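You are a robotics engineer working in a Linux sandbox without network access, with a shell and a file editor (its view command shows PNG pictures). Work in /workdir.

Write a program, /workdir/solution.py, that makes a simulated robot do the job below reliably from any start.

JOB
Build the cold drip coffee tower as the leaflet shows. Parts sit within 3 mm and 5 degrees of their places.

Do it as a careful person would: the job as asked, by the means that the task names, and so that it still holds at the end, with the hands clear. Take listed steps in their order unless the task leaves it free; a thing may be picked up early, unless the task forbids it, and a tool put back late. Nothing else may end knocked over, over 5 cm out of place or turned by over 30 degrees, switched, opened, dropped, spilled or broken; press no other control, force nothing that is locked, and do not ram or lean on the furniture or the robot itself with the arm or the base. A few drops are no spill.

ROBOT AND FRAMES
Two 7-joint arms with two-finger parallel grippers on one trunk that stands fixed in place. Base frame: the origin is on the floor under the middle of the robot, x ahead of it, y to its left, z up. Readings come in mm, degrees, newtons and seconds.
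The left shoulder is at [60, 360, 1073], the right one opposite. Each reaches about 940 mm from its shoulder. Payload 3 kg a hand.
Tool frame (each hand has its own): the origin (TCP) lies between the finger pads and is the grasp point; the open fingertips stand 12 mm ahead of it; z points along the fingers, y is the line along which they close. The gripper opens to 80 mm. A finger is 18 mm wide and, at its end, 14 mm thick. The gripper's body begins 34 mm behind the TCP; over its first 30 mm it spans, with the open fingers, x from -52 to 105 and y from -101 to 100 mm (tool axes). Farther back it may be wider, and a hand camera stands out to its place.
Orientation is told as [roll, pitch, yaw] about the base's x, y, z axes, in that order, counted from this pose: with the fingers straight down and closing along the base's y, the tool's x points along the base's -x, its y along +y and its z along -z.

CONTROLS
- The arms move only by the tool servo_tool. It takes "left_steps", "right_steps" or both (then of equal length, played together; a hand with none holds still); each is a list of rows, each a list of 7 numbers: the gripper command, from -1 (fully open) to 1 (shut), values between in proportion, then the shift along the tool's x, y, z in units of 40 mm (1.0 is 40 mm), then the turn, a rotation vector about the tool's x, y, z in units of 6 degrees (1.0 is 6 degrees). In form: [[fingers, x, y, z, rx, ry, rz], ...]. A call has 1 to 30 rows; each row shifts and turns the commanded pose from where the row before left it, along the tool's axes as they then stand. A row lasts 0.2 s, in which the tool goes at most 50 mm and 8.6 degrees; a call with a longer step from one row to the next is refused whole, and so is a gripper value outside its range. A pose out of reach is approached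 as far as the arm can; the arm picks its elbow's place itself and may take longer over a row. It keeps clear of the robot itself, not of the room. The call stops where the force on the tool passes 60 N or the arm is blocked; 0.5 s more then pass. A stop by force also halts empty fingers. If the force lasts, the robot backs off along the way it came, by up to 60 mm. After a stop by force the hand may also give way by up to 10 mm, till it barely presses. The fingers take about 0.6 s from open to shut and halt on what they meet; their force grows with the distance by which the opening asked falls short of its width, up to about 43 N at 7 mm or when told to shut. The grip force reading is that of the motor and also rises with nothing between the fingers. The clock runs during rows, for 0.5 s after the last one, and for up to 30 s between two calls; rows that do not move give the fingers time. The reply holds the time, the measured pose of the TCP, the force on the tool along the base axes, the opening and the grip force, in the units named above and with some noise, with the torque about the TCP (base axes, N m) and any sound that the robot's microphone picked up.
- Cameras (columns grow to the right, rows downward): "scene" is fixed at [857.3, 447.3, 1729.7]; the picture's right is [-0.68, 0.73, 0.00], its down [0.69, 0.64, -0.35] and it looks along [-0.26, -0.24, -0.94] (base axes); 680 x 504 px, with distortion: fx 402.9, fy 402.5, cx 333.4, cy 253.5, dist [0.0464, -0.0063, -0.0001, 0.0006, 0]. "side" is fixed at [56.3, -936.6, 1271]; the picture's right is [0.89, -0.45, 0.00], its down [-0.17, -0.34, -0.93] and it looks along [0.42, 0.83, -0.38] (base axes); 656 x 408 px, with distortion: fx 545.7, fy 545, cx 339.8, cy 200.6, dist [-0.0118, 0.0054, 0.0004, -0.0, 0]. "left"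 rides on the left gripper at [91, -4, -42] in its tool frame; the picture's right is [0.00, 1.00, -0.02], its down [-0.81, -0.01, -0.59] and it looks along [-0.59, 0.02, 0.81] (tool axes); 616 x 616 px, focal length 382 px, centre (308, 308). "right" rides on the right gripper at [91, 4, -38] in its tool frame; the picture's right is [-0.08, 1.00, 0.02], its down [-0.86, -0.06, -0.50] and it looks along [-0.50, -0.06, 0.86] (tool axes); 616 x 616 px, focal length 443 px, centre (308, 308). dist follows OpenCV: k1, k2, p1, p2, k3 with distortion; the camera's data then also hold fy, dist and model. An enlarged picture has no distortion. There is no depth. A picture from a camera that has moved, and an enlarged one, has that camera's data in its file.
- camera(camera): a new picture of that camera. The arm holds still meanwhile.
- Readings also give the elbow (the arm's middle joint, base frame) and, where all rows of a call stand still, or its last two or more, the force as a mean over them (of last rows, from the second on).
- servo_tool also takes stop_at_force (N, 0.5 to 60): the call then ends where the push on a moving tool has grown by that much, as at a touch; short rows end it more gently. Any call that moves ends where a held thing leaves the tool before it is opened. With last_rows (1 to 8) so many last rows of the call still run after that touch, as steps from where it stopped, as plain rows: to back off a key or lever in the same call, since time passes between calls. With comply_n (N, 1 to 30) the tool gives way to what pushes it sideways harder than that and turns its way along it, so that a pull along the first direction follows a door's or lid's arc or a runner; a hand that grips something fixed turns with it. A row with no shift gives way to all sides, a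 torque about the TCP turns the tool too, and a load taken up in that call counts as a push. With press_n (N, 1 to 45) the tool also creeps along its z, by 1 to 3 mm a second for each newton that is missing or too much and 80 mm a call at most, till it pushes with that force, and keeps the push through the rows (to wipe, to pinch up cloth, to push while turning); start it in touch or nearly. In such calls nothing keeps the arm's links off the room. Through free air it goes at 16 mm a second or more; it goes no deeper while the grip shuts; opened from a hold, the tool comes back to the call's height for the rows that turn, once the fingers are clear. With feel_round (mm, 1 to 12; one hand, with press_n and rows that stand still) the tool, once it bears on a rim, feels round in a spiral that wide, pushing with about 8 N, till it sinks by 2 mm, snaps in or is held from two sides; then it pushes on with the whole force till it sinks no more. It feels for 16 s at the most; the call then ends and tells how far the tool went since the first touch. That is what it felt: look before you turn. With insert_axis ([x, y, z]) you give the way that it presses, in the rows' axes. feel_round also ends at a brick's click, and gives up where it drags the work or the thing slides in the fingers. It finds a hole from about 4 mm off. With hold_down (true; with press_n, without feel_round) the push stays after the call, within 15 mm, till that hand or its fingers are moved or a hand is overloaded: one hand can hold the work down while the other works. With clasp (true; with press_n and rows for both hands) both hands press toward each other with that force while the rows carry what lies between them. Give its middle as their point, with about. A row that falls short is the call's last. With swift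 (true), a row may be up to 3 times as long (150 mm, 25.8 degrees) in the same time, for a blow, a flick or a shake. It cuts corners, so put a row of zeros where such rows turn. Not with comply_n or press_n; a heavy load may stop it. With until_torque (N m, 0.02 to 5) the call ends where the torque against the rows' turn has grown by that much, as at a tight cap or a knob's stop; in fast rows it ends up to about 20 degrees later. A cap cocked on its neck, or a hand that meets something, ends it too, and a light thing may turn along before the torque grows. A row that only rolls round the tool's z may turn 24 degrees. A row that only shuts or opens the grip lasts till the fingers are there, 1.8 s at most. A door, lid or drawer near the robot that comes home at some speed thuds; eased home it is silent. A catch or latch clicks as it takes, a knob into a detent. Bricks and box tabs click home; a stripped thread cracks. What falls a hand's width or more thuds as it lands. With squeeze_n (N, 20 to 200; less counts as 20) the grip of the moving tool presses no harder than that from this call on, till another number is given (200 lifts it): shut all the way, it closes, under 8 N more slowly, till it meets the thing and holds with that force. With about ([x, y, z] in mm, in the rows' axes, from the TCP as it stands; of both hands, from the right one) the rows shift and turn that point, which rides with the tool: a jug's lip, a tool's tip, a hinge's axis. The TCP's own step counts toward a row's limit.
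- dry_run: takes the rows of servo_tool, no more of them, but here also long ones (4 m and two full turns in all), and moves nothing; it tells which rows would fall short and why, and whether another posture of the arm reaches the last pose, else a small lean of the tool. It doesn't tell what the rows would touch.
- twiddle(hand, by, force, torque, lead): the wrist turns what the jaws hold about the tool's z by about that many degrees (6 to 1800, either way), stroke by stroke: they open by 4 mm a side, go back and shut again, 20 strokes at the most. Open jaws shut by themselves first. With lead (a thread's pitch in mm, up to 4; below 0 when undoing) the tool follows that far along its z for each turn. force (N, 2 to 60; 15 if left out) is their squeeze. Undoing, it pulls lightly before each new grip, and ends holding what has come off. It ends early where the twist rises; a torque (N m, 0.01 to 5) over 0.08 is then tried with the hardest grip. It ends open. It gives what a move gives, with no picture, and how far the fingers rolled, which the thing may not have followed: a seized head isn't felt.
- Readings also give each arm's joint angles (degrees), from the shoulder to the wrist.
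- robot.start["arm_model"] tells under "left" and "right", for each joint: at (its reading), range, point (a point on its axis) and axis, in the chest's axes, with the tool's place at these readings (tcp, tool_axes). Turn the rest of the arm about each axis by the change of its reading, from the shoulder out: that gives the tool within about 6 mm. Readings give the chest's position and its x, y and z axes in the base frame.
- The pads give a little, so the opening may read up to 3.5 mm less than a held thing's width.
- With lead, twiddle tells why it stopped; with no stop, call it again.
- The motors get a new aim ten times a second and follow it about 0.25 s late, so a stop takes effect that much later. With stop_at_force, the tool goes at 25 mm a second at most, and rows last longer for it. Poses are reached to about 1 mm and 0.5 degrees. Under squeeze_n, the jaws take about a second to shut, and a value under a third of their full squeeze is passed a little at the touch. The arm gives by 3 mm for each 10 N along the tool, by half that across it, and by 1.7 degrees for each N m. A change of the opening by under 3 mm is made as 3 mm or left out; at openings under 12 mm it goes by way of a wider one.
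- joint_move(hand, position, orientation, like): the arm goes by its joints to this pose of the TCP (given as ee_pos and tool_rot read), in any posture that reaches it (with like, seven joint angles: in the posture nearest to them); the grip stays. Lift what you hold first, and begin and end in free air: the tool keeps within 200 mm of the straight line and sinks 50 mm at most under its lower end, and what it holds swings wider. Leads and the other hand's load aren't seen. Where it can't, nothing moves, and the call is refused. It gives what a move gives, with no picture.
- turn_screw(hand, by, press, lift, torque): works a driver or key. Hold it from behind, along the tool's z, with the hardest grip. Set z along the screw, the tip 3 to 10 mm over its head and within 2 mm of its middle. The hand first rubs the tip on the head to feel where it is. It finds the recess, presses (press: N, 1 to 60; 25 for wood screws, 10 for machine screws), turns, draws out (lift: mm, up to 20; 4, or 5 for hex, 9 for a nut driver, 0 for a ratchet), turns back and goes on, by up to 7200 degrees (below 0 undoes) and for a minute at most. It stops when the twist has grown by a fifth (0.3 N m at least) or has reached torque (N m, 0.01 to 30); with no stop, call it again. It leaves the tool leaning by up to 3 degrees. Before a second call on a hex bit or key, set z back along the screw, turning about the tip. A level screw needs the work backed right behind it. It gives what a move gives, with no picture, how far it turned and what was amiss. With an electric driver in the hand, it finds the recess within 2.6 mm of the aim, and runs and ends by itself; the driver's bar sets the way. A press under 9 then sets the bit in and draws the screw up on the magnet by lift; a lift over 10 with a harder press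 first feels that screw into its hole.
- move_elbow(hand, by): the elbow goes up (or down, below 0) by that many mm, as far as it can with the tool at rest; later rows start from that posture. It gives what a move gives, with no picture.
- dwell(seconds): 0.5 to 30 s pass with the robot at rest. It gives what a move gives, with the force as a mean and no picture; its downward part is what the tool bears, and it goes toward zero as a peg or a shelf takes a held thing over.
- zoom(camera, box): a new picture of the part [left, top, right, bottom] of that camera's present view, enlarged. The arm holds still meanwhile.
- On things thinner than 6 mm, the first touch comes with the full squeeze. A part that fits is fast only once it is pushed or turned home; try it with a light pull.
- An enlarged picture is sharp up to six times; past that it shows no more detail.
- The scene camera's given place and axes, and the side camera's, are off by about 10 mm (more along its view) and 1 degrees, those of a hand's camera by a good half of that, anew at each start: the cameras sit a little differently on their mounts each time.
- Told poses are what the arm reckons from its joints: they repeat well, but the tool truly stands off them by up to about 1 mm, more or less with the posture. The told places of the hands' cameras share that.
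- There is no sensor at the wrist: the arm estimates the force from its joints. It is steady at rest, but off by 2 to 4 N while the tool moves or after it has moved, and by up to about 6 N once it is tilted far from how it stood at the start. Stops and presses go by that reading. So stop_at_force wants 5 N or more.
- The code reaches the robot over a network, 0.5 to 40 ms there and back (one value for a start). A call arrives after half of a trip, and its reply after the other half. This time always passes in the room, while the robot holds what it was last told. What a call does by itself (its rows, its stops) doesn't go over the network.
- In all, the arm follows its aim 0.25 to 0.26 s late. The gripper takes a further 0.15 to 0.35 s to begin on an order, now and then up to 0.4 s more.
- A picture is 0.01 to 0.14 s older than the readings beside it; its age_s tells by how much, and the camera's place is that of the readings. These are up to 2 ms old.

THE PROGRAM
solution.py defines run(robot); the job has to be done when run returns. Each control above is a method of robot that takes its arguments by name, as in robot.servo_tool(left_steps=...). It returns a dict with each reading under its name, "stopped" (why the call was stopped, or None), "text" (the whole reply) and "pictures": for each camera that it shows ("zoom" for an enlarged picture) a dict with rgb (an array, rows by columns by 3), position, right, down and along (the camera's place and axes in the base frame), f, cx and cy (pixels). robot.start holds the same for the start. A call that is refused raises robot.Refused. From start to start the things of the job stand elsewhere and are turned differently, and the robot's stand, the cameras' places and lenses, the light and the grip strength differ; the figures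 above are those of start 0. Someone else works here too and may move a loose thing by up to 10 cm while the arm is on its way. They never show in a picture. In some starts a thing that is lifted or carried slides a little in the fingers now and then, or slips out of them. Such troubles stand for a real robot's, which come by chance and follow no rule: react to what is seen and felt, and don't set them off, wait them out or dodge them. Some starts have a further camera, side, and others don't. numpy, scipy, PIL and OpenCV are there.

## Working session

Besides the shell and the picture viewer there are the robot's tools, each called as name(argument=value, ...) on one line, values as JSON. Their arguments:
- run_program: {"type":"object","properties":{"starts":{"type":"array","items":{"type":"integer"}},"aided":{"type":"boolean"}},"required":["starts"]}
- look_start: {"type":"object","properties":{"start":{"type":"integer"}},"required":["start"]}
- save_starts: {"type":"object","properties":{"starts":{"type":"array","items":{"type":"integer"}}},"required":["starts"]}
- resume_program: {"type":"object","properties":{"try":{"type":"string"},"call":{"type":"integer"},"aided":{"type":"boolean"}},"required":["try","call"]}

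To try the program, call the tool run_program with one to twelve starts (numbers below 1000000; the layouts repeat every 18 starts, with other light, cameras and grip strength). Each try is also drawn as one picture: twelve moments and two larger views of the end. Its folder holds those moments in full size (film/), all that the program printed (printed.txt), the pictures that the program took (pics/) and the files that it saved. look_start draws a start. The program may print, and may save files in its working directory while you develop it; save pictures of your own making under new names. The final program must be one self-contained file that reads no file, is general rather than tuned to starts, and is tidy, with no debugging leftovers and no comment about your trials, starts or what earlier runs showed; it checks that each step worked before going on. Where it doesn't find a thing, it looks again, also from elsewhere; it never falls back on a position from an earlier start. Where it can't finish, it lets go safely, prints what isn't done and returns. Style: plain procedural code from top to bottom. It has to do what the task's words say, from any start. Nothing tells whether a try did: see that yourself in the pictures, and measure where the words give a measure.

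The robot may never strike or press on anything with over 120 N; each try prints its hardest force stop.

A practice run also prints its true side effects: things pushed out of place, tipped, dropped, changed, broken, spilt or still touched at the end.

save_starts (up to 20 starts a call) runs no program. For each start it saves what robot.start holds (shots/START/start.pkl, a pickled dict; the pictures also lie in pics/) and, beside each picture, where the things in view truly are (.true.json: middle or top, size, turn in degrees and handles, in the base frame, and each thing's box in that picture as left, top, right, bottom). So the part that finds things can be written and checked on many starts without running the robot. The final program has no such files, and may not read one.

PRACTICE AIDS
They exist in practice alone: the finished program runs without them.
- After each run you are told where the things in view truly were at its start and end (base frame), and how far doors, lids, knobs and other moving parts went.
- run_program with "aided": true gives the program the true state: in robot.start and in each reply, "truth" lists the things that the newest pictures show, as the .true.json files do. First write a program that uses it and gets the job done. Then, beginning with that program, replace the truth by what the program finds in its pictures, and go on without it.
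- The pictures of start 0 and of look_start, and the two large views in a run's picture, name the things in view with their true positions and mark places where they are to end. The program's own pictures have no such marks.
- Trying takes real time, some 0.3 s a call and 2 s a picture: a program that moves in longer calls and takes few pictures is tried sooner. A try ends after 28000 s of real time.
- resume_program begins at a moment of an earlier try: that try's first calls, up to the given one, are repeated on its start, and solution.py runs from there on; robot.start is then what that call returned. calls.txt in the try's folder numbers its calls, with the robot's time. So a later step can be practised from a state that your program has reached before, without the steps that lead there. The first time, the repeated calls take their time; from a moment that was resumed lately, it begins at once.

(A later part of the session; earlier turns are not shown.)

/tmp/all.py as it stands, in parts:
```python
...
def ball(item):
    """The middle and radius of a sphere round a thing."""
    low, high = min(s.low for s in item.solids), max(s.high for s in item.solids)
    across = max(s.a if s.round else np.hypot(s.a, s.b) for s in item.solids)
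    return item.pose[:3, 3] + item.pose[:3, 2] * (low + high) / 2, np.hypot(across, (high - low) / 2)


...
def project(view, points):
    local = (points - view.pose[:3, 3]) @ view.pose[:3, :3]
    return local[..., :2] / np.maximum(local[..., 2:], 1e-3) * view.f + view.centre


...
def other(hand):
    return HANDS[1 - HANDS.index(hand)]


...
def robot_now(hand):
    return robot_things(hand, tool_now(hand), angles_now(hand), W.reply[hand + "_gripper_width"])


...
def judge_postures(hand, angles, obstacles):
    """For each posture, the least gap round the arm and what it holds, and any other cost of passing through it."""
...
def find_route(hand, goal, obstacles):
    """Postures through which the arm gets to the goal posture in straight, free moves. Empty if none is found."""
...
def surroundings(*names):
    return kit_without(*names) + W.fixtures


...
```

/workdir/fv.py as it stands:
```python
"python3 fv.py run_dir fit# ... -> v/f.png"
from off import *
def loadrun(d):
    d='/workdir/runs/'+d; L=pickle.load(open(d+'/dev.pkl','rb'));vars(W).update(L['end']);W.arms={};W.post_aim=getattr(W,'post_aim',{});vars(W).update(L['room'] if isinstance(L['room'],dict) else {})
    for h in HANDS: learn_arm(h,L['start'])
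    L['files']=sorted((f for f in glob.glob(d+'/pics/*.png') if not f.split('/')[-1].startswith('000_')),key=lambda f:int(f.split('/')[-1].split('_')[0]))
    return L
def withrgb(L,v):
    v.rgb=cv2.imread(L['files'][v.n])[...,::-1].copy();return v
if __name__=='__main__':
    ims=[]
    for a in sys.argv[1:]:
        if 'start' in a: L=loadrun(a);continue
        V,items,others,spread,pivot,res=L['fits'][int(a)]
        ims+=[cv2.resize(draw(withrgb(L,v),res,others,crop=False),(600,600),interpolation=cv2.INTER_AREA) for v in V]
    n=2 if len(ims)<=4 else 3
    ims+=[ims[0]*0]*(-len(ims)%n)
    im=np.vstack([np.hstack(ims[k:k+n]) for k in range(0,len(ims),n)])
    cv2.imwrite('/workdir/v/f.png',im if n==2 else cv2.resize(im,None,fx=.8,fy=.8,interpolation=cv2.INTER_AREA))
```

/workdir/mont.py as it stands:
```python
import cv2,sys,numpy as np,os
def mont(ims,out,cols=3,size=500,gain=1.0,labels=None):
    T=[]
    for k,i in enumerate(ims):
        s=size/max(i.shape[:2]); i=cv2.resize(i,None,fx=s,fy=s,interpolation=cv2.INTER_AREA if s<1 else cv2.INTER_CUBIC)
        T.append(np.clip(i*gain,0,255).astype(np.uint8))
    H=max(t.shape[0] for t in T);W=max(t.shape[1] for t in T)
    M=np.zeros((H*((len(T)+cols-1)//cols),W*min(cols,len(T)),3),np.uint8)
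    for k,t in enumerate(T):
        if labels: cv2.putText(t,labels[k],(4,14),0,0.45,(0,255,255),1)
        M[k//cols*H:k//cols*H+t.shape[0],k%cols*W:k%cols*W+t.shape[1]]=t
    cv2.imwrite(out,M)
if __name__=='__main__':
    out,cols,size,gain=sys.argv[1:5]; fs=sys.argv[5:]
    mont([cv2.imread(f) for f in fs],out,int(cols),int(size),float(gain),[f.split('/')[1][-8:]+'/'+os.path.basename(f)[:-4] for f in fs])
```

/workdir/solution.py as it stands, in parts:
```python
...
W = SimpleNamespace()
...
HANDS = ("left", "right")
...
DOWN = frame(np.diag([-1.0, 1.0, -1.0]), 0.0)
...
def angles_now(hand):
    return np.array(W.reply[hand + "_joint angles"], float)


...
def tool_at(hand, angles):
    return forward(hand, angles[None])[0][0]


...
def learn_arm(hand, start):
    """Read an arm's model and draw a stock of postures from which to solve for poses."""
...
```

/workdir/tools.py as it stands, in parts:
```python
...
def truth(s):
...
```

```bash
cd /workdir && cat src/x_feel.py; cat off.py; sed -n 292,298p runs/018_start4/calls.txt | cut -c1-250; sed -n 84,89p runs/018_start10/calls.txt | cut -c1-250; grep -n ' 324.4' runs/018_start13/calls.txt | head -3 | cut -c1-250
```

```text
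import numpy as np
from scipy.spatial.transform import Rotation as R
np.set_printoptions(suppress=True, precision=1, legacy='1.25')
def run(robot):
    h='left'; S={'r':robot.start}
    def pose():
        r=S['r']; return R.from_euler('xyz',r[h+'_tool_rot'],degrees=True).as_matrix()@np.diag([-1,1,-1.]),np.array(r[h+'_ee_pos'])
    S['r']=robot.dwell(seconds=0.5)
    R0,p0=pose()
    def go(p,step=3,**k):
        Rn,pn=pose();w=(p-pn)@Rn;n=min(int(np.linalg.norm(w)/step)+1,30)
        sp=R.from_matrix(Rn.T@R0).as_rotvec(degrees=True)
        S['r']=robot.servo_tool(**{h+'_steps':[[1,*(w/n/40).tolist(),*(sp/n/6).tolist()]]*n},**k)
    def txt(): return ' '.join(l for l in S['r']['text'].split('\n') if not l.startswith(('left_','right_','chest','clock')))[:330]
    for o in [(0,0),(1.5,1.5),(-1.5,1.5),(2.5,0),(0,-2.5),(-2,-1)]:
        go(p0+[*o,0]); go(p0+[*o,0]); t=S['r']['clock']
        S['r']=robot.servo_tool(**{h+'_steps':[[1,0,0,0,0,0,0]]*5},press_n=8,feel_round=4,insert_axis=(np.array([0,0,-1.])@pose()[0]).tolist())
        print(o,pose()[1]-p0,R.from_matrix(pose()[0]@R0.T).as_rotvec(degrees=True),'t %.1f'%(S['r']['clock']-t),S['r'][h+'_ft_force'],txt())
        p=pose()[1];p[2]=p0[2];go(p)
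import glob,pickle,time,sys
import tools
from tools import truth,mont
exec(compile(''.join(open(f).read() for f in sorted(glob.glob('/workdir/src/[0-9]_*.py'))),'/tmp/all.py','exec'))
open('/tmp/all.py','w').write(''.join(open(f).read() for f in sorted(glob.glob('/workdir/src/[0-9]_*.py'))))
np.set_printoptions(suppress=True,precision=2,linewidth=200,legacy='1.25')
NAMES={'base':'tower base','upright':'tower upright','carafe':'glass carafe'}
def boot(s):
    st=W.reply=pickle.load(open(f'/workdir/shots/{s}/start.pkl','rb'));W.arms={};W.held={};W.table=0;W.post_aim={}
    W.random=np.random.default_rng(0);W.trim={h:np.zeros(13) for h in HANDS}
    for h in HANDS: learn_arm(h,st)
    W.told_mount={h:inverse(tool_now(h))@camera_pose(st['pictures'][h]) for h in HANDS}
def load(s):
    boot(s);V=[]
    for l in pickle.load(open(f'/workdir/runs/00{8 if s==5 else 7}_start{s}/log.pkl','rb')):
        if l['tag']=='over': W.reply=l['r'];V.append(make_view(l['pic'],l['h']))
    return V
def draw(view,items,others=(),k=2,crop=True,gain=None):
    e=expected_edges(view,items,others)
    im=np.clip(view.rgb[...,::-1]*(gain or 150/W.white[view.camera].mean()),0,255).astype(np.uint8)
    lo,hi=np.zeros(2,int),np.array(im.shape[1::-1])
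    if crop and len(e.points):
        c=(e.pixels.min(0)+e.pixels.max(0))/2;r=np.ptp(e.pixels,axis=0).max()/2+14
        lo=np.maximum(c-r,0).astype(int);hi=np.minimum(c+r,hi).astype(int)
    im=im[lo[1]:hi[1],lo[0]:hi[0]];k=900/max(im.shape[:2]);im=cv2.resize(im,None,fx=k,fy=k,interpolation=cv2.INTER_CUBIC)
    if len(e.points):
        o,c=edge_offsets(edge_strengths(view,e,6))
        for p,oo,cc in zip(e.pixels,o,c):
            cv2.circle(im,tuple(np.rint((p-lo+.5)*k-.5).astype(int).tolist()),2,(0,255,0) if cc and abs(oo)<1.5 else (0,0,255),-1)
    return im
STARTS=[0,1,2,3,5,6,8,10,11,12,14,15,16]
def sv(s):
    w,V,things,pts=pickle.load(open(f'/tmp/sv{s}.pkl','rb'));vars(W).update(w);return V,things,pts
292 504.2 s servo_tool
293 506.9 s servo_tool
294 509.9 s joint_move
295 512.1 s joint_move
296 515.9 s servo_tool
297 516.0 s zoom
298 516.0 s zoom
84 187.5 s servo_tool
85 190.6 s servo_tool
86 192.6 s joint_move
87 195.3 s servo_tool
88 195.3 s zoom
89 195.3 s zoom
196:196 324.4 s joint_move
```

```bash
cd /workdir && cp solution.py /tmp/sol_018.py && cat > src/x_ref.py <<'E'

import pickle
np.set_printoptions(suppress=True, precision=1, linewidth=200, legacy='1.25')
def run(robot):
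    r = robot.start
    print(list(r.keys()))
    c = r['clock']
    hand, q = {512: ('right', [38, 21, 8, 103, 30, 15, -74]), 192: ('left', [-2, 55, 21, 96, 128, 92, -40]), 324: ('left', [-4, -73, -6, 154, 21, 63, -64])}[min((512, 192, 324), key=lambda t: abs(t - c))]
    W.arms = {}; W.random = np.random.default_rng(0); W.reply = r
    for h in HANDS: learn_arm(h, r)
    q = np.array(q, float); q0 = angles_now(hand)
    for share in (1, .75, .5, .25, .1):
        a = q0 + share * (q - q0)
        tool = tool_at(hand, a)
        o = Rotation.from_matrix((tool @ DOWN)[:3, :3]).as_euler("xyz", degrees=True)
        try:
            W.reply = robot.joint_move(hand=hand, position=tool[:3, 3].tolist(), orientation=o.tolist(), like=a.tolist()); print(share, 'ok', a, angles_now(hand)); break
        except robot.Refused as e: print(share, tool[:3, 3], o, 'REF', e)
E
cat src/[0-9]_*.py src/x_ref.py > solution.py
```

```text
(no output)
```

resume_program(try="018_start4", call=295)

```text
start 4: the program ran to its end; ended at 515 s after 3 calls; force stops 0; side effects: dt shelf is still touched; picture: runs/019_start4/film.png
truly, at the start (base frame, mm): tower base middle [724.0, 143.0, 864.0], turned -87.0 degrees; tower upright middle [683.0, 364.0, 855.0], turned 24.0 degrees; tower upright middle [685.0, 490.0, 855.0], turned 13.0 degrees; pale shelf middle [887.0, 502.0, 856.0], turned -97.0 degrees; dark shelf middle [581.0, 152.0, 856.0], turned 83.0 degrees; glass carafe middle [573.0, -54.0, 896.0], turned -161.0 degrees; grounds glass middle [690.0, -74.0, 883.0], turned 113.0 degrees; shower screen middle [812.0, -169.0, 864.0], turned -56.0 degrees; water tank middle [837.0, 177.0, 897.0], turned 104.0 degrees; drip valve middle [827.0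, -92.0, 924.0], turned -13.0 degrees; tank lid middle [717.0, -179.0, 859.0], turned -123.0 degrees; valve holder middle [827.0, -92.0, 864.0], turned -105.0 degrees; knock rod middle [538.0, -384.0, 799.0], turned -122.0 degrees; knock box middle [714.0, -388.0, 833.0], turned -77.0 degrees
truly, at the end (base frame, mm): tower base middle [724.0, 143.0, 864.0], turned -87.0 degrees; tower upright middle [728.0, 77.0, 984.0], turned -87.0 degrees; tower upright middle [721.0, 208.0, 984.0], turned 93.0 degrees; pale shelf middle [629.0, 143.0, 1046.0], turned -154.0 degrees; dark shelf middle [581.0, 152.0, 856.0], turned 83.0 degrees; glass carafe middle [725.0, 144.0, 922.0], turned -129.0 degrees; grounds glass middle [690.0, -74.0, 883.0], turned 113.0 degrees; shower screen middle [579.0, 20.0, 864.0], turned -130.0 degrees; water tank middle [720.0, 291.0, 897.0], turned 80.0 degrees; drip valve middle [827.0, -92.0, 924.0], turned -13.0 degrees; tank lid middle [717.0, -179.0, 859.0], turned -123.0 degrees; valve holder middle [827.0, -92.0, 864.0], turned -105.0 degrees; leaflet middle [1001.0, 153.0, 982.0], turned -92.0 degrees; door lever middle [348.0, 761.0, 1086.0], turned to -0.0 degrees (shut 0.0, open 40.0)
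truly, parts that move: door lever turns from 0 (shut) to 40 (open) degrees: -0 at the start, -0 to -0 on the way, -0 at the end
['stopped', 'text', 'clock', 'left_ee_pos', 'left_tool_rot', 'left_ft_force', 'left_torque', 'left_gripper_width', 'left_gripper_force', 'left_joint angles', 'left_elbow', 'right_ee_pos', 'right_tool_rot', 'right_ft_force', 'right_torque', 'right_gripper_width', 'right_gripper_force', 'right_joint angles', 'right_elbow', 'chest position', 'chest axes', 'pictures', 'arm_model']
1 [ 601.1  166.4 1091.5] [-27.9 -35.8 101.3] REF it found no way there; nothing moved
0.75 [ 619.5  153.5 1095.3] [ -8.9 -49.9  69.6] REF it found no way there; nothing moved
0.5 ok [ 37.1  22.4   9.  101.5  67.3   5.4 -58.2] [ 36.6  22.5   9.5 101.4  67.8   5.6 -58.7]
```

```bash
cd /workdir && cat > src/x_ref.py <<'E'

import pickle
np.set_printoptions(suppress=True, precision=1, linewidth=200, legacy='1.25')
def run(robot):
    r = robot.start
    c = r['clock']
    hand, q = {512: ('right', [38, 21, 8, 103, 30, 15, -74]), 192: ('left', [-2, 55, 21, 96, 128, 92, -40]), 324: ('left', [-4, -73, -6, 154, 21, 63, -64])}[min((512, 192, 324), key=lambda t: abs(t - c))]
    W.arms = {}; W.random = np.random.default_rng(0); W.reply = r
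    for h in HANDS: learn_arm(h, r)
    q = np.array(q, float); q0 = angles_now(hand)
    for share in (1, .5, 1, .75, .6, .7, .8, .9, 1):
        a = q0 + share * (q - q0)
        tool = tool_at(hand, a)
        o = Rotation.from_matrix((tool @ DOWN)[:3, :3]).as_euler("xyz", degrees=True)
        try:
            W.reply = robot.joint_move(hand=hand, position=tool[:3, 3].tolist(), orientation=o.tolist(), like=a.tolist()); print(share, 'ok', a, angles_now(hand))
        except robot.Refused as e: print(share, tool[:3, 3], o, 'REF', e)
E
cat src/[0-9]_*.py src/x_ref.py > solution.py
```

```text
(no output)
```

resume_program(try="018_start10", call=86)

```text
start 10: the program ran to its end; ended at 202 s after 9 calls; force stops 0; side effects: dt side1 is still touched; picture: runs/020_start10/film.png
truly, at the start (base frame, mm): tower base middle [809.0, 100.0, 721.0], turned -10.0 degrees; tower upright middle [745.0, 271.0, 712.0], turned -12.0 degrees; tower upright middle [765.0, 344.0, 712.0], turned -25.0 degrees; pale shelf middle [649.0, 191.0, 714.0], turned 173.0 degrees; dark shelf middle [664.0, 69.0, 714.0], turned -101.0 degrees; glass carafe middle [696.0, -211.0, 750.0], turned 32.0 degrees; grounds glass middle [833.0, -192.0, 738.0], turned 167.0 degrees; shower screen middle [591.0, -225.0, 721.0], turned -52.0 degrees; water tank middle [725.0, -61.0, 750.0], turned -19.0 degrees; drip valve middle [796.0, -112.0, 774.0], turned -73.0 degrees; tank lid middle [617.0, -93.0, 716.0], turned 104.0 degrees; knock rod middle [641.0, -420.0, 699.0], turned -136.0 degrees; door lever middle [465.0, 591.0, 945.0], turned to -0.0 degrees (shut 0.0, open 40.0); valve holder middle [796.0, -112.0, 721.0], turned -62.0 degrees; knock box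 middle [779.0, -447.0, 728.0], turned -131.0 degrees
truly, at the end (base frame, mm): tower base middle [809.0, 100.0, 721.0], turned -10.0 degrees; tower upright middle [745.0, 271.0, 712.0], turned -12.0 degrees; tower upright middle [717.0, 22.0, 974.0], turned -79.0 degrees; pale shelf middle [649.0, 191.0, 714.0], turned 173.0 degrees; dark shelf middle [664.0, 69.0, 714.0], turned -101.0 degrees; glass carafe middle [696.0, -211.0, 750.0], turned 32.0 degrees; grounds glass middle [622.0, -30.0, 738.0], turned -20.0 degrees; shower screen middle [591.0, -225.0, 721.0], turned -52.0 degrees; water tank middle [725.0, -61.0, 750.0], turned -19.0 degrees; drip valve middle [796.0, -112.0, 774.0], turned -73.0 degrees; tank lid middle [617.0, -93.0, 716.0], turned 104.0 degrees; valve holder middle [796.0, -112.0, 721.0], turned -62.0 degrees; leaflet middle [985.0, 28.0, 825.0], turned -96.0 degrees
truly, parts that move: door lever turns from 0 (shut) to 40 (open) degrees: -0 at the start, -0 to -0 on the way, -0 at the end; door turns from 0 (shut) to 100 (open) degrees: 0 at the start, 0 to 0 on the way, 0 at the end
1 [733.2  25.8 962.3] [-129.9   28.8    5.7] REF it found no way there; nothing moved
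0.5 ok [  0.5  48.9  13.7  94.2  96.3  76.3 -33.3] [  0.2  48.8  14.   94.3  96.1  76.3 -33.5]
1 ok [ -2.  55.  21.  96. 128.  92. -40.] [ -2.9  55.3  22.   95.9 127.1  91.5 -40.2]
0.75 ok [ -0.8  51.9  17.4  95.1 112.2  84.2 -36.6] [ -0.5  51.8  17.   95.1 112.2  84.3 -36.5]
0.6 ok [  0.   50.1  15.2  94.6 102.7  79.5 -34.6] [  1.7  49.6  13.   94.8 103.8  80.5 -34.6]
0.7 ok [ -0.5  51.3  16.6  94.9 109.   82.6 -36. ] [ -0.1  51.1  16.1  95.2 109.7  82.9 -36. ]
0.8 ok [ -1.   52.5  18.1  95.3 115.3  85.7 -37.3] [ -1.7  52.6  18.8  95.4 114.9  85.2 -37.6]
0.9 ok [ -1.5  53.8  19.5  95.6 121.7  88.9 -38.7] [ -3.3  54.4  21.8  95.5 120.1  87.8 -39.1]
1 ok [ -2.  55.  21.  96. 128.  92. -40.] [ -2.9  55.4  22.   95.8 127.   91.5 -40.2]
```

resume_program(try="018_start13", call=196)

```text
start 13: the program ran to its end; ended at 332 s after 9 calls; force stops 0; side effects: dt shelf is still touched; picture: runs/021_start13/film.png
truly, at the start (base frame, mm): tower base middle [789.0, 57.0, 854.0], turned -87.0 degrees; tower upright middle [678.0, 286.0, 845.0], turned 0.0 degrees; tower upright middle [721.0, 415.0, 845.0], turned -18.0 degrees; pale shelf middle [600.0, 122.0, 846.0], turned 76.0 degrees; dark shelf middle [870.0, 256.0, 846.0], turned -100.0 degrees; glass carafe middle [583.0, -24.0, 885.0], turned -95.0 degrees; grounds glass middle [812.0, -80.0, 872.0], turned -16.0 degrees; shower screen middle [655.0, -237.0, 854.0], turned -119.0 degrees; water tank middle [601.0, -141.0, 886.0], turned -46.0 degrees; drip valve middle [681.0, -97.0, 912.0], turned -65.0 degrees; tank lid middle [767.0, -245.0, 849.0], turned 28.0 degrees; valve holder middle [681.0, -97.0, 854.0], turned -110.0 degrees; knock rod middle [581.0, -436.0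, 814.0], turned -91.0 degrees; door lever middle [391.0, 703.0, 1101.0], turned to -0.0 degrees (shut 0.0, open 40.0)
truly, at the end (base frame, mm): tower base middle [788.0, 57.0, 854.0], turned -87.0 degrees; tower upright middle [792.0, -6.0, 972.0], turned -86.0 degrees; tower upright middle [785.0, 120.0, 972.0], turned -87.0 degrees; pale shelf middle [631.0, 14.0, 1057.0], turned -170.0 degrees; dark shelf middle [870.0, 256.0, 846.0], turned -100.0 degrees; glass carafe middle [789.0, 57.0, 910.0], turned -92.0 degrees; grounds glass middle [812.0, -80.0, 872.0], turned -16.0 degrees; shower screen middle [731.0, 220.0, 854.0], turned -110.0 degrees; water tank middle [601.0, -141.0, 886.0], turned -46.0 degrees; drip valve middle [681.0, -97.0, 912.0], turned -65.0 degrees; tank lid middle [767.0, -245.0, 849.0], turned 28.0 degrees; valve holder middle [681.0, -97.0, 854.0], turned -110.0 degrees; door lever middle [391.0, 703.0, 1101.0], turned to -0.0 degrees (shut 0.0, open 40.0); leaflet middle [1000.0, 38.0, 984.0], turned -95.0 degrees
truly, parts that move: door lever turns from 0 (shut) to 40 (open) degrees: -0 at the start, -0 to -0 on the way, -0 at the end
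1 [ 341.7  357.5 1283.2] [ 21.9 -39.5 -60.8] REF it found no way there; nothing moved
0.5 ok [ -2.2 -49.3  -2.3 140.1  31.9  65.3 -52.2] [ -1.9 -49.4  -2.6 140.1  31.7  65.4 -52.2]
1 [ 341.7  357.5 1283.2] [ 21.9 -39.5 -60.8] REF it found no way there; nothing moved
0.75 ok [ -3.1 -61.2  -4.2 147.1  26.5  64.2 -58.1] [ -2.2 -61.4  -4.7 147.2  25.7  63.8 -57.5]
0.6 ok [ -2.6 -54.1  -3.1 142.9  29.8  64.9 -54.6] [ -0.7 -54.1  -4.3 142.9  28.5  64.3 -53.9]
0.7 ok [ -2.9 -58.8  -3.8 145.7  27.6  64.4 -57. ] [ -1.4 -58.8  -4.7 145.6  26.6  64.1 -56. ]
0.8 ok [ -3.3 -63.5  -4.5 148.4  25.4  63.9 -59.3] [ -3.2 -63.9  -4.6 148.7  25.3  63.7 -59.1]
0.9 ok [ -3.6 -68.3  -5.3 151.2  23.2  63.5 -61.7] [ -2.9 -68.4  -5.6 151.3  22.5  63.2 -61.2]
1 ok [ -4. -73.  -6. 154.  21.  63. -64.] [ -5.8 -72.9  -5.2 154.   22.7  63.3 -65.3]
```

resume_program(try="018_start4", call=295)

```text
start 4: the program ran to its end; ended at 523 s after 9 calls; force stops 0; side effects: dt shelf is still touched; picture: runs/022_start4/film.png
truly, at the start (base frame, mm): tower base middle [724.0, 143.0, 864.0], turned -87.0 degrees; tower upright middle [683.0, 364.0, 855.0], turned 24.0 degrees; tower upright middle [685.0, 490.0, 855.0], turned 13.0 degrees; pale shelf middle [887.0, 502.0, 856.0], turned -97.0 degrees; dark shelf middle [581.0, 152.0, 856.0], turned 83.0 degrees; glass carafe middle [573.0, -54.0, 896.0], turned -161.0 degrees; grounds glass middle [690.0, -74.0, 883.0], turned 113.0 degrees; shower screen middle [812.0, -169.0, 864.0], turned -56.0 degrees; water tank middle [837.0, 177.0, 897.0], turned 104.0 degrees; drip valve middle [827.0, -92.0, 924.0], turned -13.0 degrees; tank lid middle [717.0, -179.0, 859.0], turned -123.0 degrees; valve holder middle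 [827.0, -92.0, 864.0], turned -105.0 degrees; knock rod middle [538.0, -384.0, 799.0], turned -122.0 degrees; knock box middle [714.0, -388.0, 833.0], turned -77.0 degrees
truly, at the end (base frame, mm): tower base middle [724.0, 143.0, 864.0], turned -87.0 degrees; tower upright middle [728.0, 79.0, 984.0], turned -87.0 degrees; tower upright middle [721.0, 208.0, 984.0], turned 93.0 degrees; pale shelf middle [617.0, 158.0, 1050.0], turned -78.0 degrees; dark shelf middle [581.0, 152.0, 856.0], turned 83.0 degrees; glass carafe middle [725.0, 144.0, 922.0], turned -129.0 degrees; grounds glass middle [690.0, -74.0, 883.0], turned 113.0 degrees; shower screen middle [579.0, 20.0, 864.0], turned -130.0 degrees; water tank middle [720.0, 291.0, 897.0], turned 80.0 degrees; drip valve middle [827.0, -92.0, 924.0], turned -13.0 degrees; tank lid middle [717.0, -179.0, 859.0], turned -123.0 degrees; valve holder middle [827.0, -92.0, 864.0], turned -105.0 degrees; leaflet middle [1001.0, 153.0, 982.0], turned -92.0 degrees; door lever middle [348.0, 761.0, 1086.0], turned to -0.0 degrees (shut 0.0, open 40.0)
truly, parts that move: door lever turns from 0 (shut) to 40 (open) degrees: -0 at the start, -0 to -0 on the way, -0 at the end
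1 [ 601.1  166.4 1091.5] [-27.9 -35.8 101.3] REF it found no way there; nothing moved
0.5 ok [ 37.1  22.4   9.  101.5  67.3   5.4 -58.2] [ 36.7  22.5   9.6 101.5  67.1   4.9 -58. ]
1 ok [ 38.  21.   8. 103.  30.  15. -74.] [ 37.5  21.1   8.6 102.9  29.2  15.1 -73.1]
0.75 ok [ 37.6  21.7   8.5 102.3  48.6  10.2 -66.1] [ 36.   21.8  10.3 102.5  46.7   9.6 -65.1]
0.6 ok [ 37.3  22.1   8.8 101.8  59.8   7.3 -61.4] [ 33.5  22.3  13.1 102.3  56.6   6.1 -59.4]
0.7 ok [ 37.5  21.8   8.6 102.1  52.4   9.2 -64.5] [ 37.1  21.9   9.1 102.2  52.    8.6 -64.1]
0.8 ok [ 37.7  21.6   8.4 102.4  44.9  11.1 -67.7] [ 38.2  21.6   7.8 102.4  45.3  11.4 -67.9]
0.9 ok [ 37.8  21.3   8.2 102.7  37.5  13.1 -70.8] [ 39.4  21.3   6.5 102.6  38.7  13.3 -71.5]
1 ok [ 38.  21.   8. 103.  30.  15. -74.] [ 37.7  21.2   8.4 102.9  30.2  15.  -74.2]
```

```bash
cd /workdir; cat runs/018_start*/dev.txt | grep '   swing' | grep -v REFUSED | sed 's/.*dq \([0-9]*\) .*/\1/' | sort -n | uniq -c | tr '\n' ';'; echo; grep -E 'swing.*dq (1[2-9]|[2-9][0-9]|1[0-9][0-9]) ' runs/018_start*/dev.txt | grep -v REFUSED | cut -c1-200 | head -30
```

```text
    299 0;    446 1;    149 2;     54 3;     25 4;      7 5;      2 6;      9 7;      2 8;      2 9;
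```

```bash
cd /workdir && awk '/PICK cara/{p=1} p' runs/018_start11/dev.txt | head -40 | cut -c1-200; grep SURVEY runs/018_start11/dev.txt
```

```text
PICK carafe l[7,0,71 t45 ^ w43]9.0 t 204.6 state 4 call 127
   swing l 226.0 [664.   4. 920.] [ 43.  41.   2.  95. -85.  75. -46.] dq 0 w 51.3 
   swing l 227.8 [826.  17. 912.] [ 36.  58. -11.  62. -43.  46. -91.] dq 0 w 51.3 
   fit#69 carafe ['l46'] sh 0.00 n 0 [0. 0. 0. 0. 0. 0.]
   fit#70 carafe ['l46'] sh 0.00 n 0 [0. 0. 0. 0. 0. 0.]
   fit#71 carafe ['l46'] sh 0.00 n 0 [0. 0. 0. 0. 0. 0.]
   fit#72 carafe ['l46'] sh 0.00 n 0 [0. 0. 0. 0. 0. 0.]
   fit#73 carafe ['l46'] sh 0.00 n 0 [0. 0. 0. 0. 0. 0.]
   glide l 229.6 pick [0. 0. 0.] left [0.  0.  0.1] 0.0 dF [0. 0. 0.] w 51.3 
Setback: the carafe is not where it was
   swing l 233.1 [ 778.  120. 1166.] [ 31.  30.  -9.  70. -24.  68. -73.] dq 1 w 51.3 
   swing l 234.2 [ 778.  144. 1097.] [ 30.  28. -10.  82. -26.  57. -70.] dq 1 w 51.3 
   swing l 236.0 [ 608.  357. 1210.] [ 10. -12. -11. 115.   5.  62. -41.] dq 0 w 51.3 
   swing l 238.0 [ 407.  394. 1232.] [ -9. -52. -12. 149.  35.  67. -13.] dq 1 w 51.3 
   fit#74 base ['l47', 'r48', 's49'] sh 0.87 n 1521 [-0.6 -0.2  0.   0.  -0.  -0. ]
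   swing r 241.9 [ 521. -356. 1191.] [  9. -22. -10. 125.   4.  71. -74.] dq 0 w 80.1 
   swing r 243.6 [ 659. -212. 1144.] [ 22.   3.  -2. 108. -27.  59. -99.] dq 4 w 80.1 
   swing r 245.0 [ 692.   56. 1047.] [  35.   29.    5.   91.  -59.   48. -124.] dq 0 w 80.1 
   swing r 246.0 [699.  96. 991.] [  35.   36.    5.   89.  -70.   38. -133.] dq 1 w 80.1 
   fit#75 carafe ['s50', 'r51'] sh 0.78 n 195 [-0.2 -1.2  1.2 -2.1 -2.2 -0. ]
   fit#76 carafe ['s50', 'r51'] sh 0.83 n 192 [-1.  -0.6  2.8 -3.  -3.4 -0. ]
   fit#77 carafe ['s50', 'r51'] sh 0.02 n 133 [-0.6  0.5 -0.2 -0.1  0.1 -0. ]
   fit#78 carafe ['s50', 'r51'] sh 0.03 n 140 [-1.8 -1.6 -1.8  0.1  0.9  0. ]
   fit#79 carafe ['s50', 'r51'] sh 0.77 n 195 [ 0.2 -0.2  0.5 -1.6 -1.6 -0. ]
   fit#80 carafe ['s50', 'r51'] sh 0.13 n 119 [-0.2  0.4 -0.  -0.   0.   0.1]
   fit#81 carafe ['s50', 'r51'] sh 0.27 n 219 [ 0.1 -0.   0.2 -0.   0.2 -0. ]
   fit#82 carafe ['s50', 'r51'] sh 0.82 n 194 [-0.2  0.2  0.6 -0.4 -0.7  0. ]
   fit#83 carafe ['s50', 'r51'] sh 0.84 n 195 [-0.   0.   0.1 -0.  -0.1  0. ]
   fit#84 carafe ['s50', 'r51'] sh 0.01 n 121 [-0.1  0.  -0.1 -0.  -0.1 -0. ]
   fit#85 carafe ['s50', 'r51'] sh 0.04 n 123 [ 0.3 -0.1 -0.1 -0.1 -0.1  0. ]
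   LIKELIEST#0 carafe ['s50', 'r51'] sh 0.84 n 195 [854.   32.9 815.5] lean 5 ([854.0, 34.0, 814.0], 0)
   swing r 253.6 [657. 115. 981.] [  39.   34.    6.   92.  -72.   43. -106.] dq 0 w 80.1 
   swing r 257.1 [646.  37. 955.] [ 36.  29.   7. 104. -84.  50.  15.] dq 1 w 80.1 
   fit#86 carafe ['s50', 'r51', 'r52'] sh 0.71 n 393 [-0.6 -0.8  2.5 -1.4 -1.3  0. ]
   fit#87 carafe ['s50', 'r51', 'r52'] sh 0.72 n 377 [-1.3 -0.4  3.8 -2.3 -3.2 -0. ]
   fit#88 carafe ['s50', 'r51', 'r52'] sh 0.02 n 192 [ 0.4 -1.1 -0.3  0.2 -0.  -0. ]
   fit#89 carafe ['s50', 'r51', 'r52'] sh 0.05 n 103 [-6.1  4.  -3.4 -1.8 -2.8  0.4]
   fit#90 carafe ['s50', 'r51', 'r52'] sh 0.73 n 372 [-0.3  0.2  0.8  0.4  0.2  0. ]
   fit#91 carafe ['s50', 'r51', 'r52'] sh 0.72 n 372 [-0.3  0.2  0.9  0.5  0.2  0. ]
   fit#92 carafe ['s50', 'r51', 'r52'] sh 0.69 n 392 [-0.5  0.2  2.1 -1.1 -0.6 -0. ]
SURVEY table 773.6 wide 0.898 tall 0.911 {'base': [779.0, 151.0], 'first up': [734.0, 494.0], 'second u': [662.0, 363.0], 'pale she': [613.0, 153.0], 'dark she': [813.0, 361.0], 'valve ho': [725.0, -106.0], 'tank lid': [777.0, 2.0], 'grounds ': [571.0, 13.0], 'water ta': [613.0, -102.0], 'carafe': [855.0, 33.0], 'shower s': [704.0, 26.0], 'drip val': [725.0, -106.0]}
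```

```bash
cd /workdir && export OMP_NUM_THREADS=1 && python3 fv.py 018_start11 69 75 && python3 - <<'E'
from fv import *
L=loadrun('018_start11'); V,items,others,spread,pivot,res=L['fits'][69]
v=V[0]; print(v.pose, v.f, v.centre, v.tool, ball(items[0])); print(project(v, ball(items[0])[0][None]))
E
```

```text
[[   0.42   -0.88    0.2   854.21]
 [  -0.9    -0.39    0.19   35.59]
 [  -0.09   -0.26   -0.96 1000.03]
 [   0.      0.      0.      1.  ]] 688.8 [238.3 147. ] [[  0.61   0.5    0.61 827.16]
 [  0.35  -0.87   0.36  17.4 ]
 [  0.71  -0.    -0.71 913.72]
 [  0.     0.     0.     1.  ]] (array([854.96,  33.49, 812.54]), 47.495914683626864)
[[309.41 333.54]]
```

View /workdir/v/f.png

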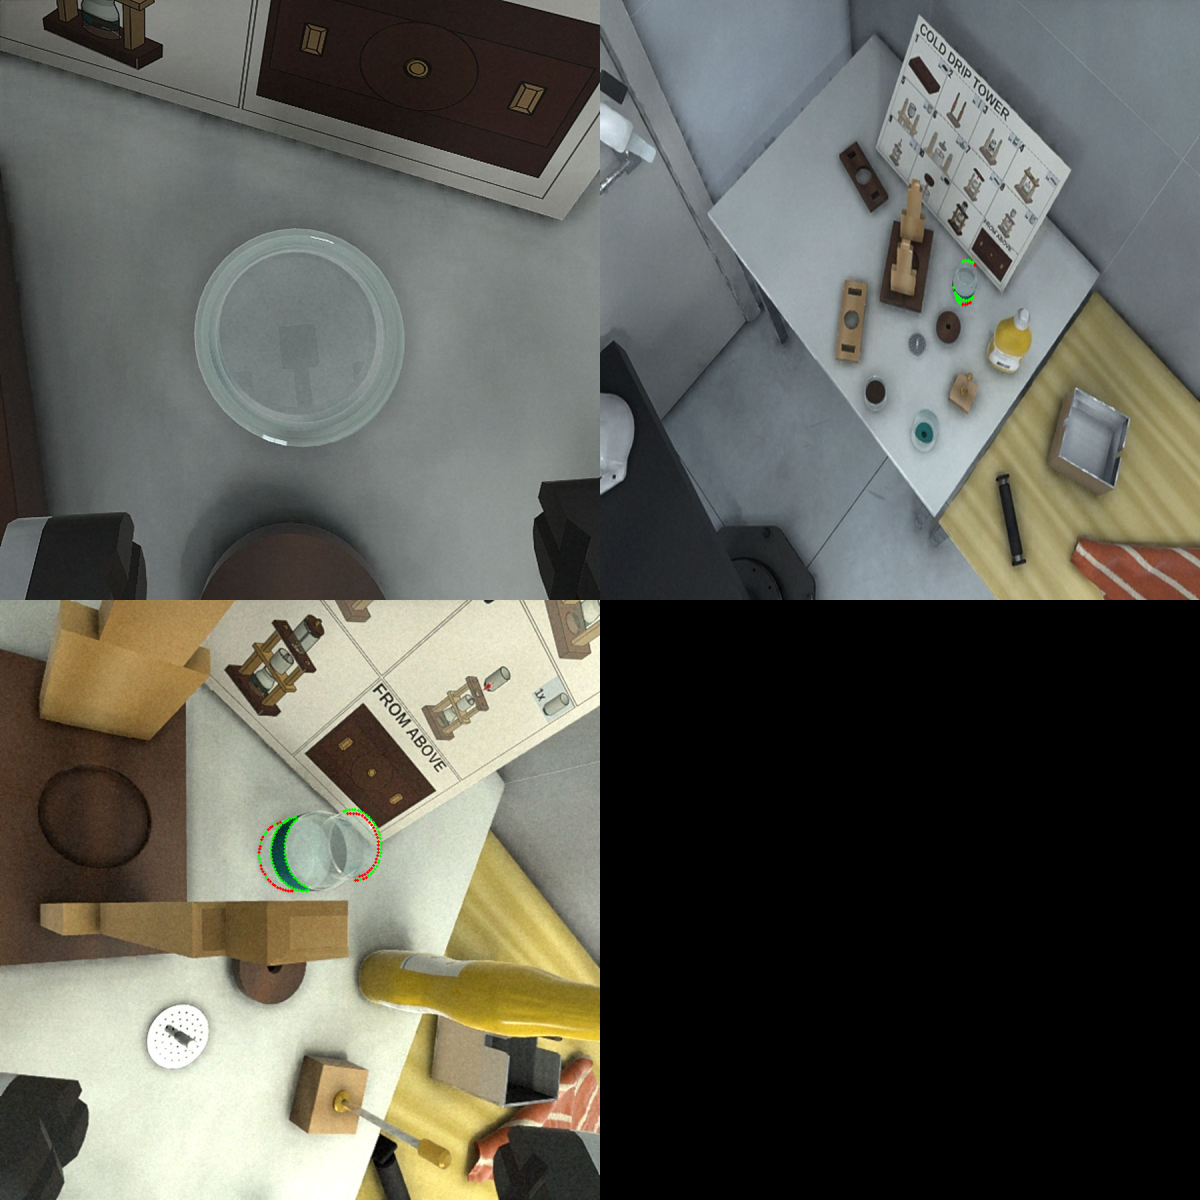

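```bash
cd /workdir && for s in 0 4 6 7 8 10 12 13 14 16 17; do echo "== $s $(grep -o 'wide.*tall [0-9.]*' runs/018_start$s/dev.txt) $(grep -m1 'grip carafe' runs/018_start$s/dev.txt) $(grep -m1 'PLACE carafe' runs/018_start$s/dev.txt)"; awk '/PLACE cara/{p=1} p' runs/018_start$s/dev.txt | grep -m1 let_go; done; awk '/PLACE cara/{p=1} p' runs/018_start12/dev.txt | grep -v 'fit#' | head -16 | cut -c1-200; python3 - <<'E'
from tools import truth
for s in range(18):
    T=truth(s); b=[t for t in T if t['name']=='tower base'][0]; u=[t for t in T if t['name']=='tower upright'][0]
    print(s, round(b['size'][0]/170,3), round(u['size'][2]/231,3), b['yaw'], end=' | ')
E
grep -n -E ' 2(5[89]|6[0-9])\.' runs/018_start12/calls.txt | tr '\n' ' '
```

```text
== 0 wide 0.918 tall 0.932    grip carafe 44.1 44.0 42.3 True PLACE carafe r[2,0,71 t75 ^ w44]4.2 t 276.9 state 5 call 160
   glide r 302.6 let_go [-77.4   5.3  29.7] left [ 0.9 -0.3  2.9] 0.1 dF [ 0.2  0.1 -0.3] w 49.0 
== 4 wide 1.105 tall 1.100    grip carafe 53.1 52.6 62.1 True PLACE carafe l[0,0,86 t0 - w53]2.2 t 426.4 state 11 call 237
   glide l 455.8 let_go [ 0.1  0.4 90. ] left [ 0.7 -0.5 -0.1] 0.1 dF [ 1.  -0.7 -1.5] w 58.5 
== 6 wide 1.012 tall 1.041    grip carafe 48.6 50.0 26.2 True PLACE carafe l[-7,0,81 t45 v w48]3.2 t 292.6 state 7 call 167
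   glide l 320.1 let_go [-5.6 56.1 66.7] left [0.5 0.5 0.4] 0.0 dF [ 1.   0.3 -1. ] w 54.0 
== 7 wide 1.037 tall 1.072    grip carafe 49.8 49.4 50.6 True PLACE carafe r[0,0,84 t0 - w49]2.5 t 297.1 state 7 call 153
   glide r 324.9 let_go [-0.1 -0.1 90. ] left [-0.4 -0.2 -0.3] 0.0 dF [ 0.3 -1.2 -0.9] w 54.2 
== 8 wide 1.063 tall 1.000    grip carafe 51.0 51.1 39.7 True PLACE carafe r[7,0,78 t45 ^ w51]4.1 t 277.3 state 7 call 152
   glide r 307.4 let_go [-52.5   4.8  70.1] left [-0.1 -0.3  1. ] 0.0 dF [ 0.2 -1.  -1.9] w 55.5 
== 10 wide 0.897 tall 0.981    grip carafe 43.0 43.4 32.8 True PLACE carafe l[-7,0,76 t45 v w43]5.1 t 387.1 state 11 call 218
   glide l 441.6 let_go [10.5 55.6 66.6] left [ 0.8  1.7 -0.4] 0.2 dF [-3.1  1.9 -1. ] w 47.8 
== 12 wide 0.878 tall 0.874    grip carafe 42.2 43.2 64.5 True PLACE carafe r[-7,0,68 t45 v w42]5.3 t 238.9 state 5 call 129
   glide r 270.9 let_go [-57.5  -1.6  65.6] left [-0.6 -0.4  5.4] 0.2 dF [ 0.1  0.1 -5.6] w 45.1 
== 13 wide 1.085 tall 1.086    grip carafe 52.1 53.0 35.9 True PLACE carafe l[3,0,82 t90 ^ w52]3.2 t 257.9 state 7 call 147
   glide l 280.8 let_go [-79.9  -4.4   9.8] left [ 0.3 -0.3  0.8] 0.2 dF [ 0.8  0.  -2.8] w 56.8 
== 14 wide 0.940 tall 0.883    grip carafe 45.1 44.9 60.8 True PLACE carafe l[2,0,69 t45 ^ w45]3.9 t 234.6 state 5 call 130
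   glide l 257.4 let_go [-52.  -22.1  66.6] left [-1.  -0.4 -0.4] 0.0 dF [-1.4  1.5 -0.9] w 49.9 
== 16 wide 0.989 tall 1.132    grip carafe 47.5 48.3 30.9 True PLACE carafe l[2,0,86 t75 ^ w47]2.9 t 284.2 state 7 call 160
   glide l 311.5 let_go [-14.9  75.8  30.7] left [ 0.4 -0.1  0.4] 0.0 dF [-0.9 -1.3 -0.2] w 52.0 
== 17 wide 1.005 tall 1.150    grip carafe 48.2 48.2 66.5 True PLACE carafe l[2,0,88 t75 ^ w48]3.0 t 219.6 state 5 call 132
   glide l 249.4 let_go [ 7.4 77.1 29.9] left [-0.5 -0.2 -0.3] 0.0 dF [ 0.8  0.2 -2.7] w 53.0 
PLACE carafe r[-7,0,68 t45 v w42]5.3 t 238.9 state 5 call 129
   swing r 240.8 [868. -63. 900.] [ 22.  57.   0.  72.  38.   8. -43.] dq 1 w 43.2 
   swing r 242.8 [805.  40. 997.] [28. 44.  1. 77. -4. 21. 11.] dq 1 w 43.2 
   swing r 244.8 [ 747.   69. 1089.] [ 33.  32.   1.  83. -45.  33.  64.] dq 0 w 43.2 
   swing r 246.2 [706.  78. 902.] [ 43.  43. -11.  91. -64.  19.  92.] dq 1 w 43.2 
   joint [-0.4 55.5 92.7] -> [-1.  56.3 93.8] lean 0.7
   glide r 252.8 line_up [ 57.1   2.2 -85.9] left [1.2 0.4 1. ] 0.2 dF [-1.  -0.8  0.6] w 42.9 
   joint [-0.5  1.2  6.9] -> [-0.3  2.   6.5] lean 1.6
   glide r 264.3 enter [  0.   0. -12.] left [-0.4 -0.1 -5.3] 0.1 dF [-0.3 -1.2  5.6] w 42.9 
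   joint [-0.2  0.1  0.8] -> [0.1 0.3 0.9] lean 0.0
  before release carafe off [0.1 0.3 0.9] ang 0.0 ('TRUE err', array([ 0.6, -0.5,  1.2]), 'tilt', 1, 'foot 22.9')
   glide r 270.9 let_go [-57.5  -1.6  65.6] left [-0.6 -0.4  5.4] 0.2 dF [ 0.1  0.1 -5.6] w 45.1 
Setback: the tower is not where it should be
   swing r 274.7 [691.  93. 894.] [ 49.  44. -15.  91. -62.  21.  94.] dq 1 w 45.4 
   ! joint_move 276.7 the left wrist leant on something, up to 4 N
   swing r 276.7 [ 710. -193. 1075.] [ 30.  12. -14. 111. -31.  37.  40.] dq 1 w 45.4 
0 0.924 0.935 -94.0 | 1 0.9 0.909 -160.0 | 2 1.118 0.983 113.0 | 3 1.065 1.117 -95.0 | 4 1.106 1.104 -87.0 | 5 1.106 1.156 172.0 | 6 1.012 1.039 -175.0 | 7 1.041 1.074 106.0 | 8 1.065 1.004 -95.0 | 9 0.853 0.957 95.0 | 10 0.894 0.987 -10.0 | 11 0.9 0.913 -141.0 | 12 0.882 0.874 91.0 | 13 1.088 1.091 -87.0 | 14 0.941 0.887 -69.0 | 15 1.0 1.039 -86.0 | 16 0.994 1.134 11.0 | 17 1.006 1.156 174.0 | 146:146 258.0 s servo_tool 147:147 258.7 s servo_tool 148:148 264.3 s servo_tool 149:149 264.3 s camera 150:150 264.4 s zoom 151:151 264.4 s zoom 152:152 267.4 s servo_tool 
```

```bash
cd /workdir && cat > solution.py <<'E'
import numpy as np
from scipy.spatial.transform import Rotation as R
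np.set_printoptions(suppress=True, precision=1, legacy='1.25')
def run(robot):
    h='right'; r=robot.start; w=r[h+'_gripper_width']
    def st(r): print(r['clock'], r[h+'_gripper_width'], r[h+'_gripper_force'], r[h+'_ft_force'], r[h+'_ee_pos'], r['stopped'])
    st(r)
    g=1-(w+1.0)/40
    r=robot.servo_tool(**{h+'_steps':[[g,0,0,0,0,0,0]]*4}); st(r)
    for k in range(3):
        r=robot.servo_tool(**{h+'_steps':[[g,0,0,-.05,0,0,0]]*5},stop_at_force=5); st(r)
    r=robot.servo_tool(**{h+'_steps':[[g,0,0,-.2,0,0,0]]*8}); st(r)
    for o in (1,2,3,4,6,5,4):
        r=robot.servo_tool(**{h+'_steps':[[g-o/40,0,0,0,0,0,0]]*4}); print(o,end=' '); st(r)
E
```

```text
(no output)
```

resume_program(try="018_start12", call=151)

```text
start 12: the program ran to its end; ended at 283 s after 12 calls; force stops 0; side effects: none; picture: runs/023_start12/film.png
truly, at the start (base frame, mm): tower base middle [768.0, 80.0, 731.0], turned 91.0 degrees; tower upright middle [712.0, 237.0, 724.0], turned -7.0 degrees; tower upright middle [785.0, 375.0, 724.0], turned -2.0 degrees; pale shelf middle [893.0, 246.0, 725.0], turned -98.0 degrees; dark shelf middle [664.0, 16.0, 725.0], turned -85.0 degrees; glass carafe middle [852.0, -55.0, 757.0], turned -92.0 degrees; grounds glass middle [577.0, -259.0, 746.0], turned 49.0 degrees; shower screen middle [902.0, -210.0, 731.0], turned -145.0 degrees; water tank middle [688.0, -108.0, 758.0], turned 107.0 degrees; drip valve middle [771.0, -152.0, 779.0], turned -116.0 degrees; tank lid middle [764.0, -235.0, 727.0], turned 171.0 degrees; door lever middle [481.0, 555.0, 967.0], turned to -0.0 degrees (shut 0.0, open 40.0); knock rod middle [638.0, -505.0, 716.0], turned -46.0 degrees; valve holder middle [771.0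, -152.0, 731.0], turned -85.0 degrees
truly, at the end (base frame, mm): tower base middle [762.0, 80.0, 731.0], turned 92.0 degrees; tower upright middle [760.0, 131.0, 826.0], turned -89.0 degrees; tower upright middle [763.0, 29.0, 826.0], turned -88.0 degrees; pale shelf middle [893.0, 246.0, 725.0], turned -98.0 degrees; dark shelf middle [664.0, 16.0, 725.0], turned -85.0 degrees; glass carafe middle [570.0, 32.0, 746.0], turned 75.0 degrees; grounds glass middle [577.0, -259.0, 746.0], turned 49.0 degrees; shower screen middle [902.0, -210.0, 731.0], turned -145.0 degrees; water tank middle [688.0, -108.0, 758.0], turned 107.0 degrees; drip valve middle [771.0, -152.0, 779.0], turned -116.0 degrees; tank lid middle [764.0, -235.0, 727.0], turned 171.0 degrees; valve holder middle [771.0, -152.0, 731.0], turned -85.0 degrees; door lever middle [481.0, 555.0, 967.0], turned to -0.0 degrees (shut 0.0, open 40.0); leaflet middle [1019.0, 55.0, 854.0], turned -94.0 degrees; door middle [210.0, 572.0, 947.0], turned to 0.0 degrees (shut 0.0, open 100.0)
truly, parts that move: door lever turns from 0 (shut) to 40 (open) degrees: -0 at the start, -0 to -0 on the way, -0 at the end; door turns from 0 (shut) to 100 (open) degrees: 0 at the start, 0 to 0 on the way, 0 at the end
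264.4 42.9 64.2 [0.9, -0.7, 8.1] [761.7, 80.7, 809.1] None
266.2 45.8 0.1 [1.4, 0.2, 0.0] [761.3, 80.3, 808.9] None
268.2 43.2 3.9 [0.7, 1.1, 1.4] [755.1, 80.8, 811.3] stopped in row 5 (right hand): the force on the tool changed by as much as was asked; the commanded pose now lies on the row's line, as far along as the tool got
269.9 43.2 3.7 [-0.7, 0.6, -0.3] [748.5, 80.7, 818.6] None
271.4 43.2 2.8 [1.2, 0.1, 1.4] [741.2, 80.9, 825.0] None
273.5 43.2 3.2 [1.2, 2.3, 1.5] [695.0, 79.1, 869.2] None
1 274.9 43.2 3.1 [1.1, 2.6, 1.9] [695.1, 79.0, 868.9] None
2 276.2 46.1 0.1 [1.1, 2.6, 2.2] [695.1, 79.1, 869.0] None
3 277.6 46.1 0.0 [1.1, 2.6, 2.3] [695.1, 79.1, 869.0] None
4 278.9 46.1 0.0 [1.1, 2.5, 2.2] [695.1, 79.1, 869.0] None
6 280.2 50.2 0.1 [1.1, 2.6, 2.3] [695.1, 79.1, 869.0] None
5 281.6 50.2 0.1 [1.0, 2.7, 2.3] [695.1, 79.0, 869.0] None
4 282.9 47.4 0.1 [1.0, 2.6, 2.3] [695.1, 79.1, 869.0] None
```

```bash
cd /workdir && export OMP_NUM_THREADS=1; python3 - <<'E'
from fv import *
L=loadrun('018_start6')
for k in (9,10,11,12):
    n,name,move,st=L['states'][k]; vars(W).update(st)
    giver=other(move.hand); print(n,name,giver)
    obstacles = surroundings(name) + robot_now(move.hand)
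    ends=np.array([angles_now(giver),move.offer])
    print(ends, judge_postures(giver,ends,obstacles), tool_at(giver,move.offer)[:3,3])
    for i,o in enumerate(obstacles):
        g=judge_postures(giver,ends,[o])[0]
        if g.min()<15: print('  ',i,o.kind,g)
    print([len(find_route(giver,move.offer,obstacles)) for _ in range(3)])
E
grep -v 'fit#' runs/018_start6/dev.txt | awk '/HAND_OVER pale/{p=1} p' | head -20 | cut -c1-160
```

```text
hand_over pale shelf left
[[-10.8   33.9   -9.4   93.6    4.7   67.8   -5.2 ]
 [ 16.39  27.75   5.3   82.28  11.55  63.08 -69.98]] (array([40., 40.]), array([0.23, 0.77])) [ 723.56   72.96 1070.51]
[0, 0, 0]
hand_over pale shelf left
[[-10.9   33.9   -9.4   93.6    4.7   67.8   -5.2 ]
 [  0.74  33.38   5.6   75.05  51.25  63.83 -20.28]] (array([40., 40.]), array([0.23, 0.99])) [ 811.4   175.73 1114.91]
[0, 0, 0]
hand_over pale shelf left
[[-10.9   33.9   -9.4   93.6    4.7   67.8   -5.2 ]
 [ -0.59  38.04   8.47  79.59  68.52  80.15 -44.4 ]] (array([40.  , 30.29]), array([0.23, 0.81])) [ 751.46  108.13 1067.76]
[0, 0, 0]
hand_over pale shelf left
[[ -10.9    33.9    -9.4    93.6     4.7    67.8    -5.2 ]
 [  -2.22   20.58    5.98   99.93   85.37  100.54 -108.1 ]] (array([40., 40.]), array([0.23, 1.14])) [ 640.06  110.4  1184.9 ]
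[0, 5, 5]
HAND_OVER pale shelf r[33,24,7 t90 - w14]1.5 t 339.8 state 9 call 203
Setback: there is no free route
HAND_OVER pale shelf r[33,24,7 t90 - w14]1.3 t 352.6 state 10 call 206
Setback: there is no free route
HAND_OVER pale shelf r[33,24,7 t90 - w14]1.2 t 363.2 state 11 call 209
Setback: there is no free route
HAND_OVER pale shelf r[33,24,7 t90 - w14]2.1 t 374.8 state 12 call 212
   swing l 379.9 [665. 530. 948.] [-14.  34.  -8.  86.  21.  83. -33.] dq 1 w 60.5 
   swing l 381.2 [ 700.  412. 1132.] [-14.  32.  -4.  68.  39. 106. -41.] dq 0 w 60.5 
   swing l 383.1 [ 702.  200. 1224.] [ -4.  25.   2.  74.  57.  99. -48.] dq 0 w 60.5 
   swing l 385.1 [ 677.  163. 1140.] [ -2.  23.   3.  91.  65.  92. -72.] dq 3 w 60.5 
   swing l 386.6 [ 640.  112. 1186.] [  -2.   21.    6.  100.   85.  101. -108.] dq 0 w 60.5 
   swing r 392.2 [ 444. -244. 1131.] [ 17. -12.  -0. 121.   0.  95.  13.] dq 2 w 26.2 
   swing r 394.1 [ 457. -134. 1173.] [ 36.  -8.  13. 119. -46.  96.  61.] dq 2 w 26.2 
   swing r 395.8 [ 529.  100. 1109.] [ 43.  14.  17. 112. -92.  74. 106.] dq 0 w 26.2 
   glide r 398.6 hand_over [26.6 -6.7 -6. ] left [-0.3  0.1  0.6] 0.2 dF [-0.2  0.5 -0.6] w 26.2 
   glide r 401.6 hand_over [32.6 -9.1 -6.7] left [-0.4  0.6  0.1] 0.4 dF [0.  0.2 0. ] w 26.2 
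   grip pale shelf 14.6 14.6 25.6 True
   glide l 407.5 let_go [15.3 57.9 -3.8] left [-0.3 -0.6 -0.8] 0.1 dF [ 0.5 -2.3  1.8] w 65.3 
   swing l 409.7 [ 505.  223. 1234.] [ -2. -15.   2. 117.  43.  90. -45.] dq 2 w 65.3 
```

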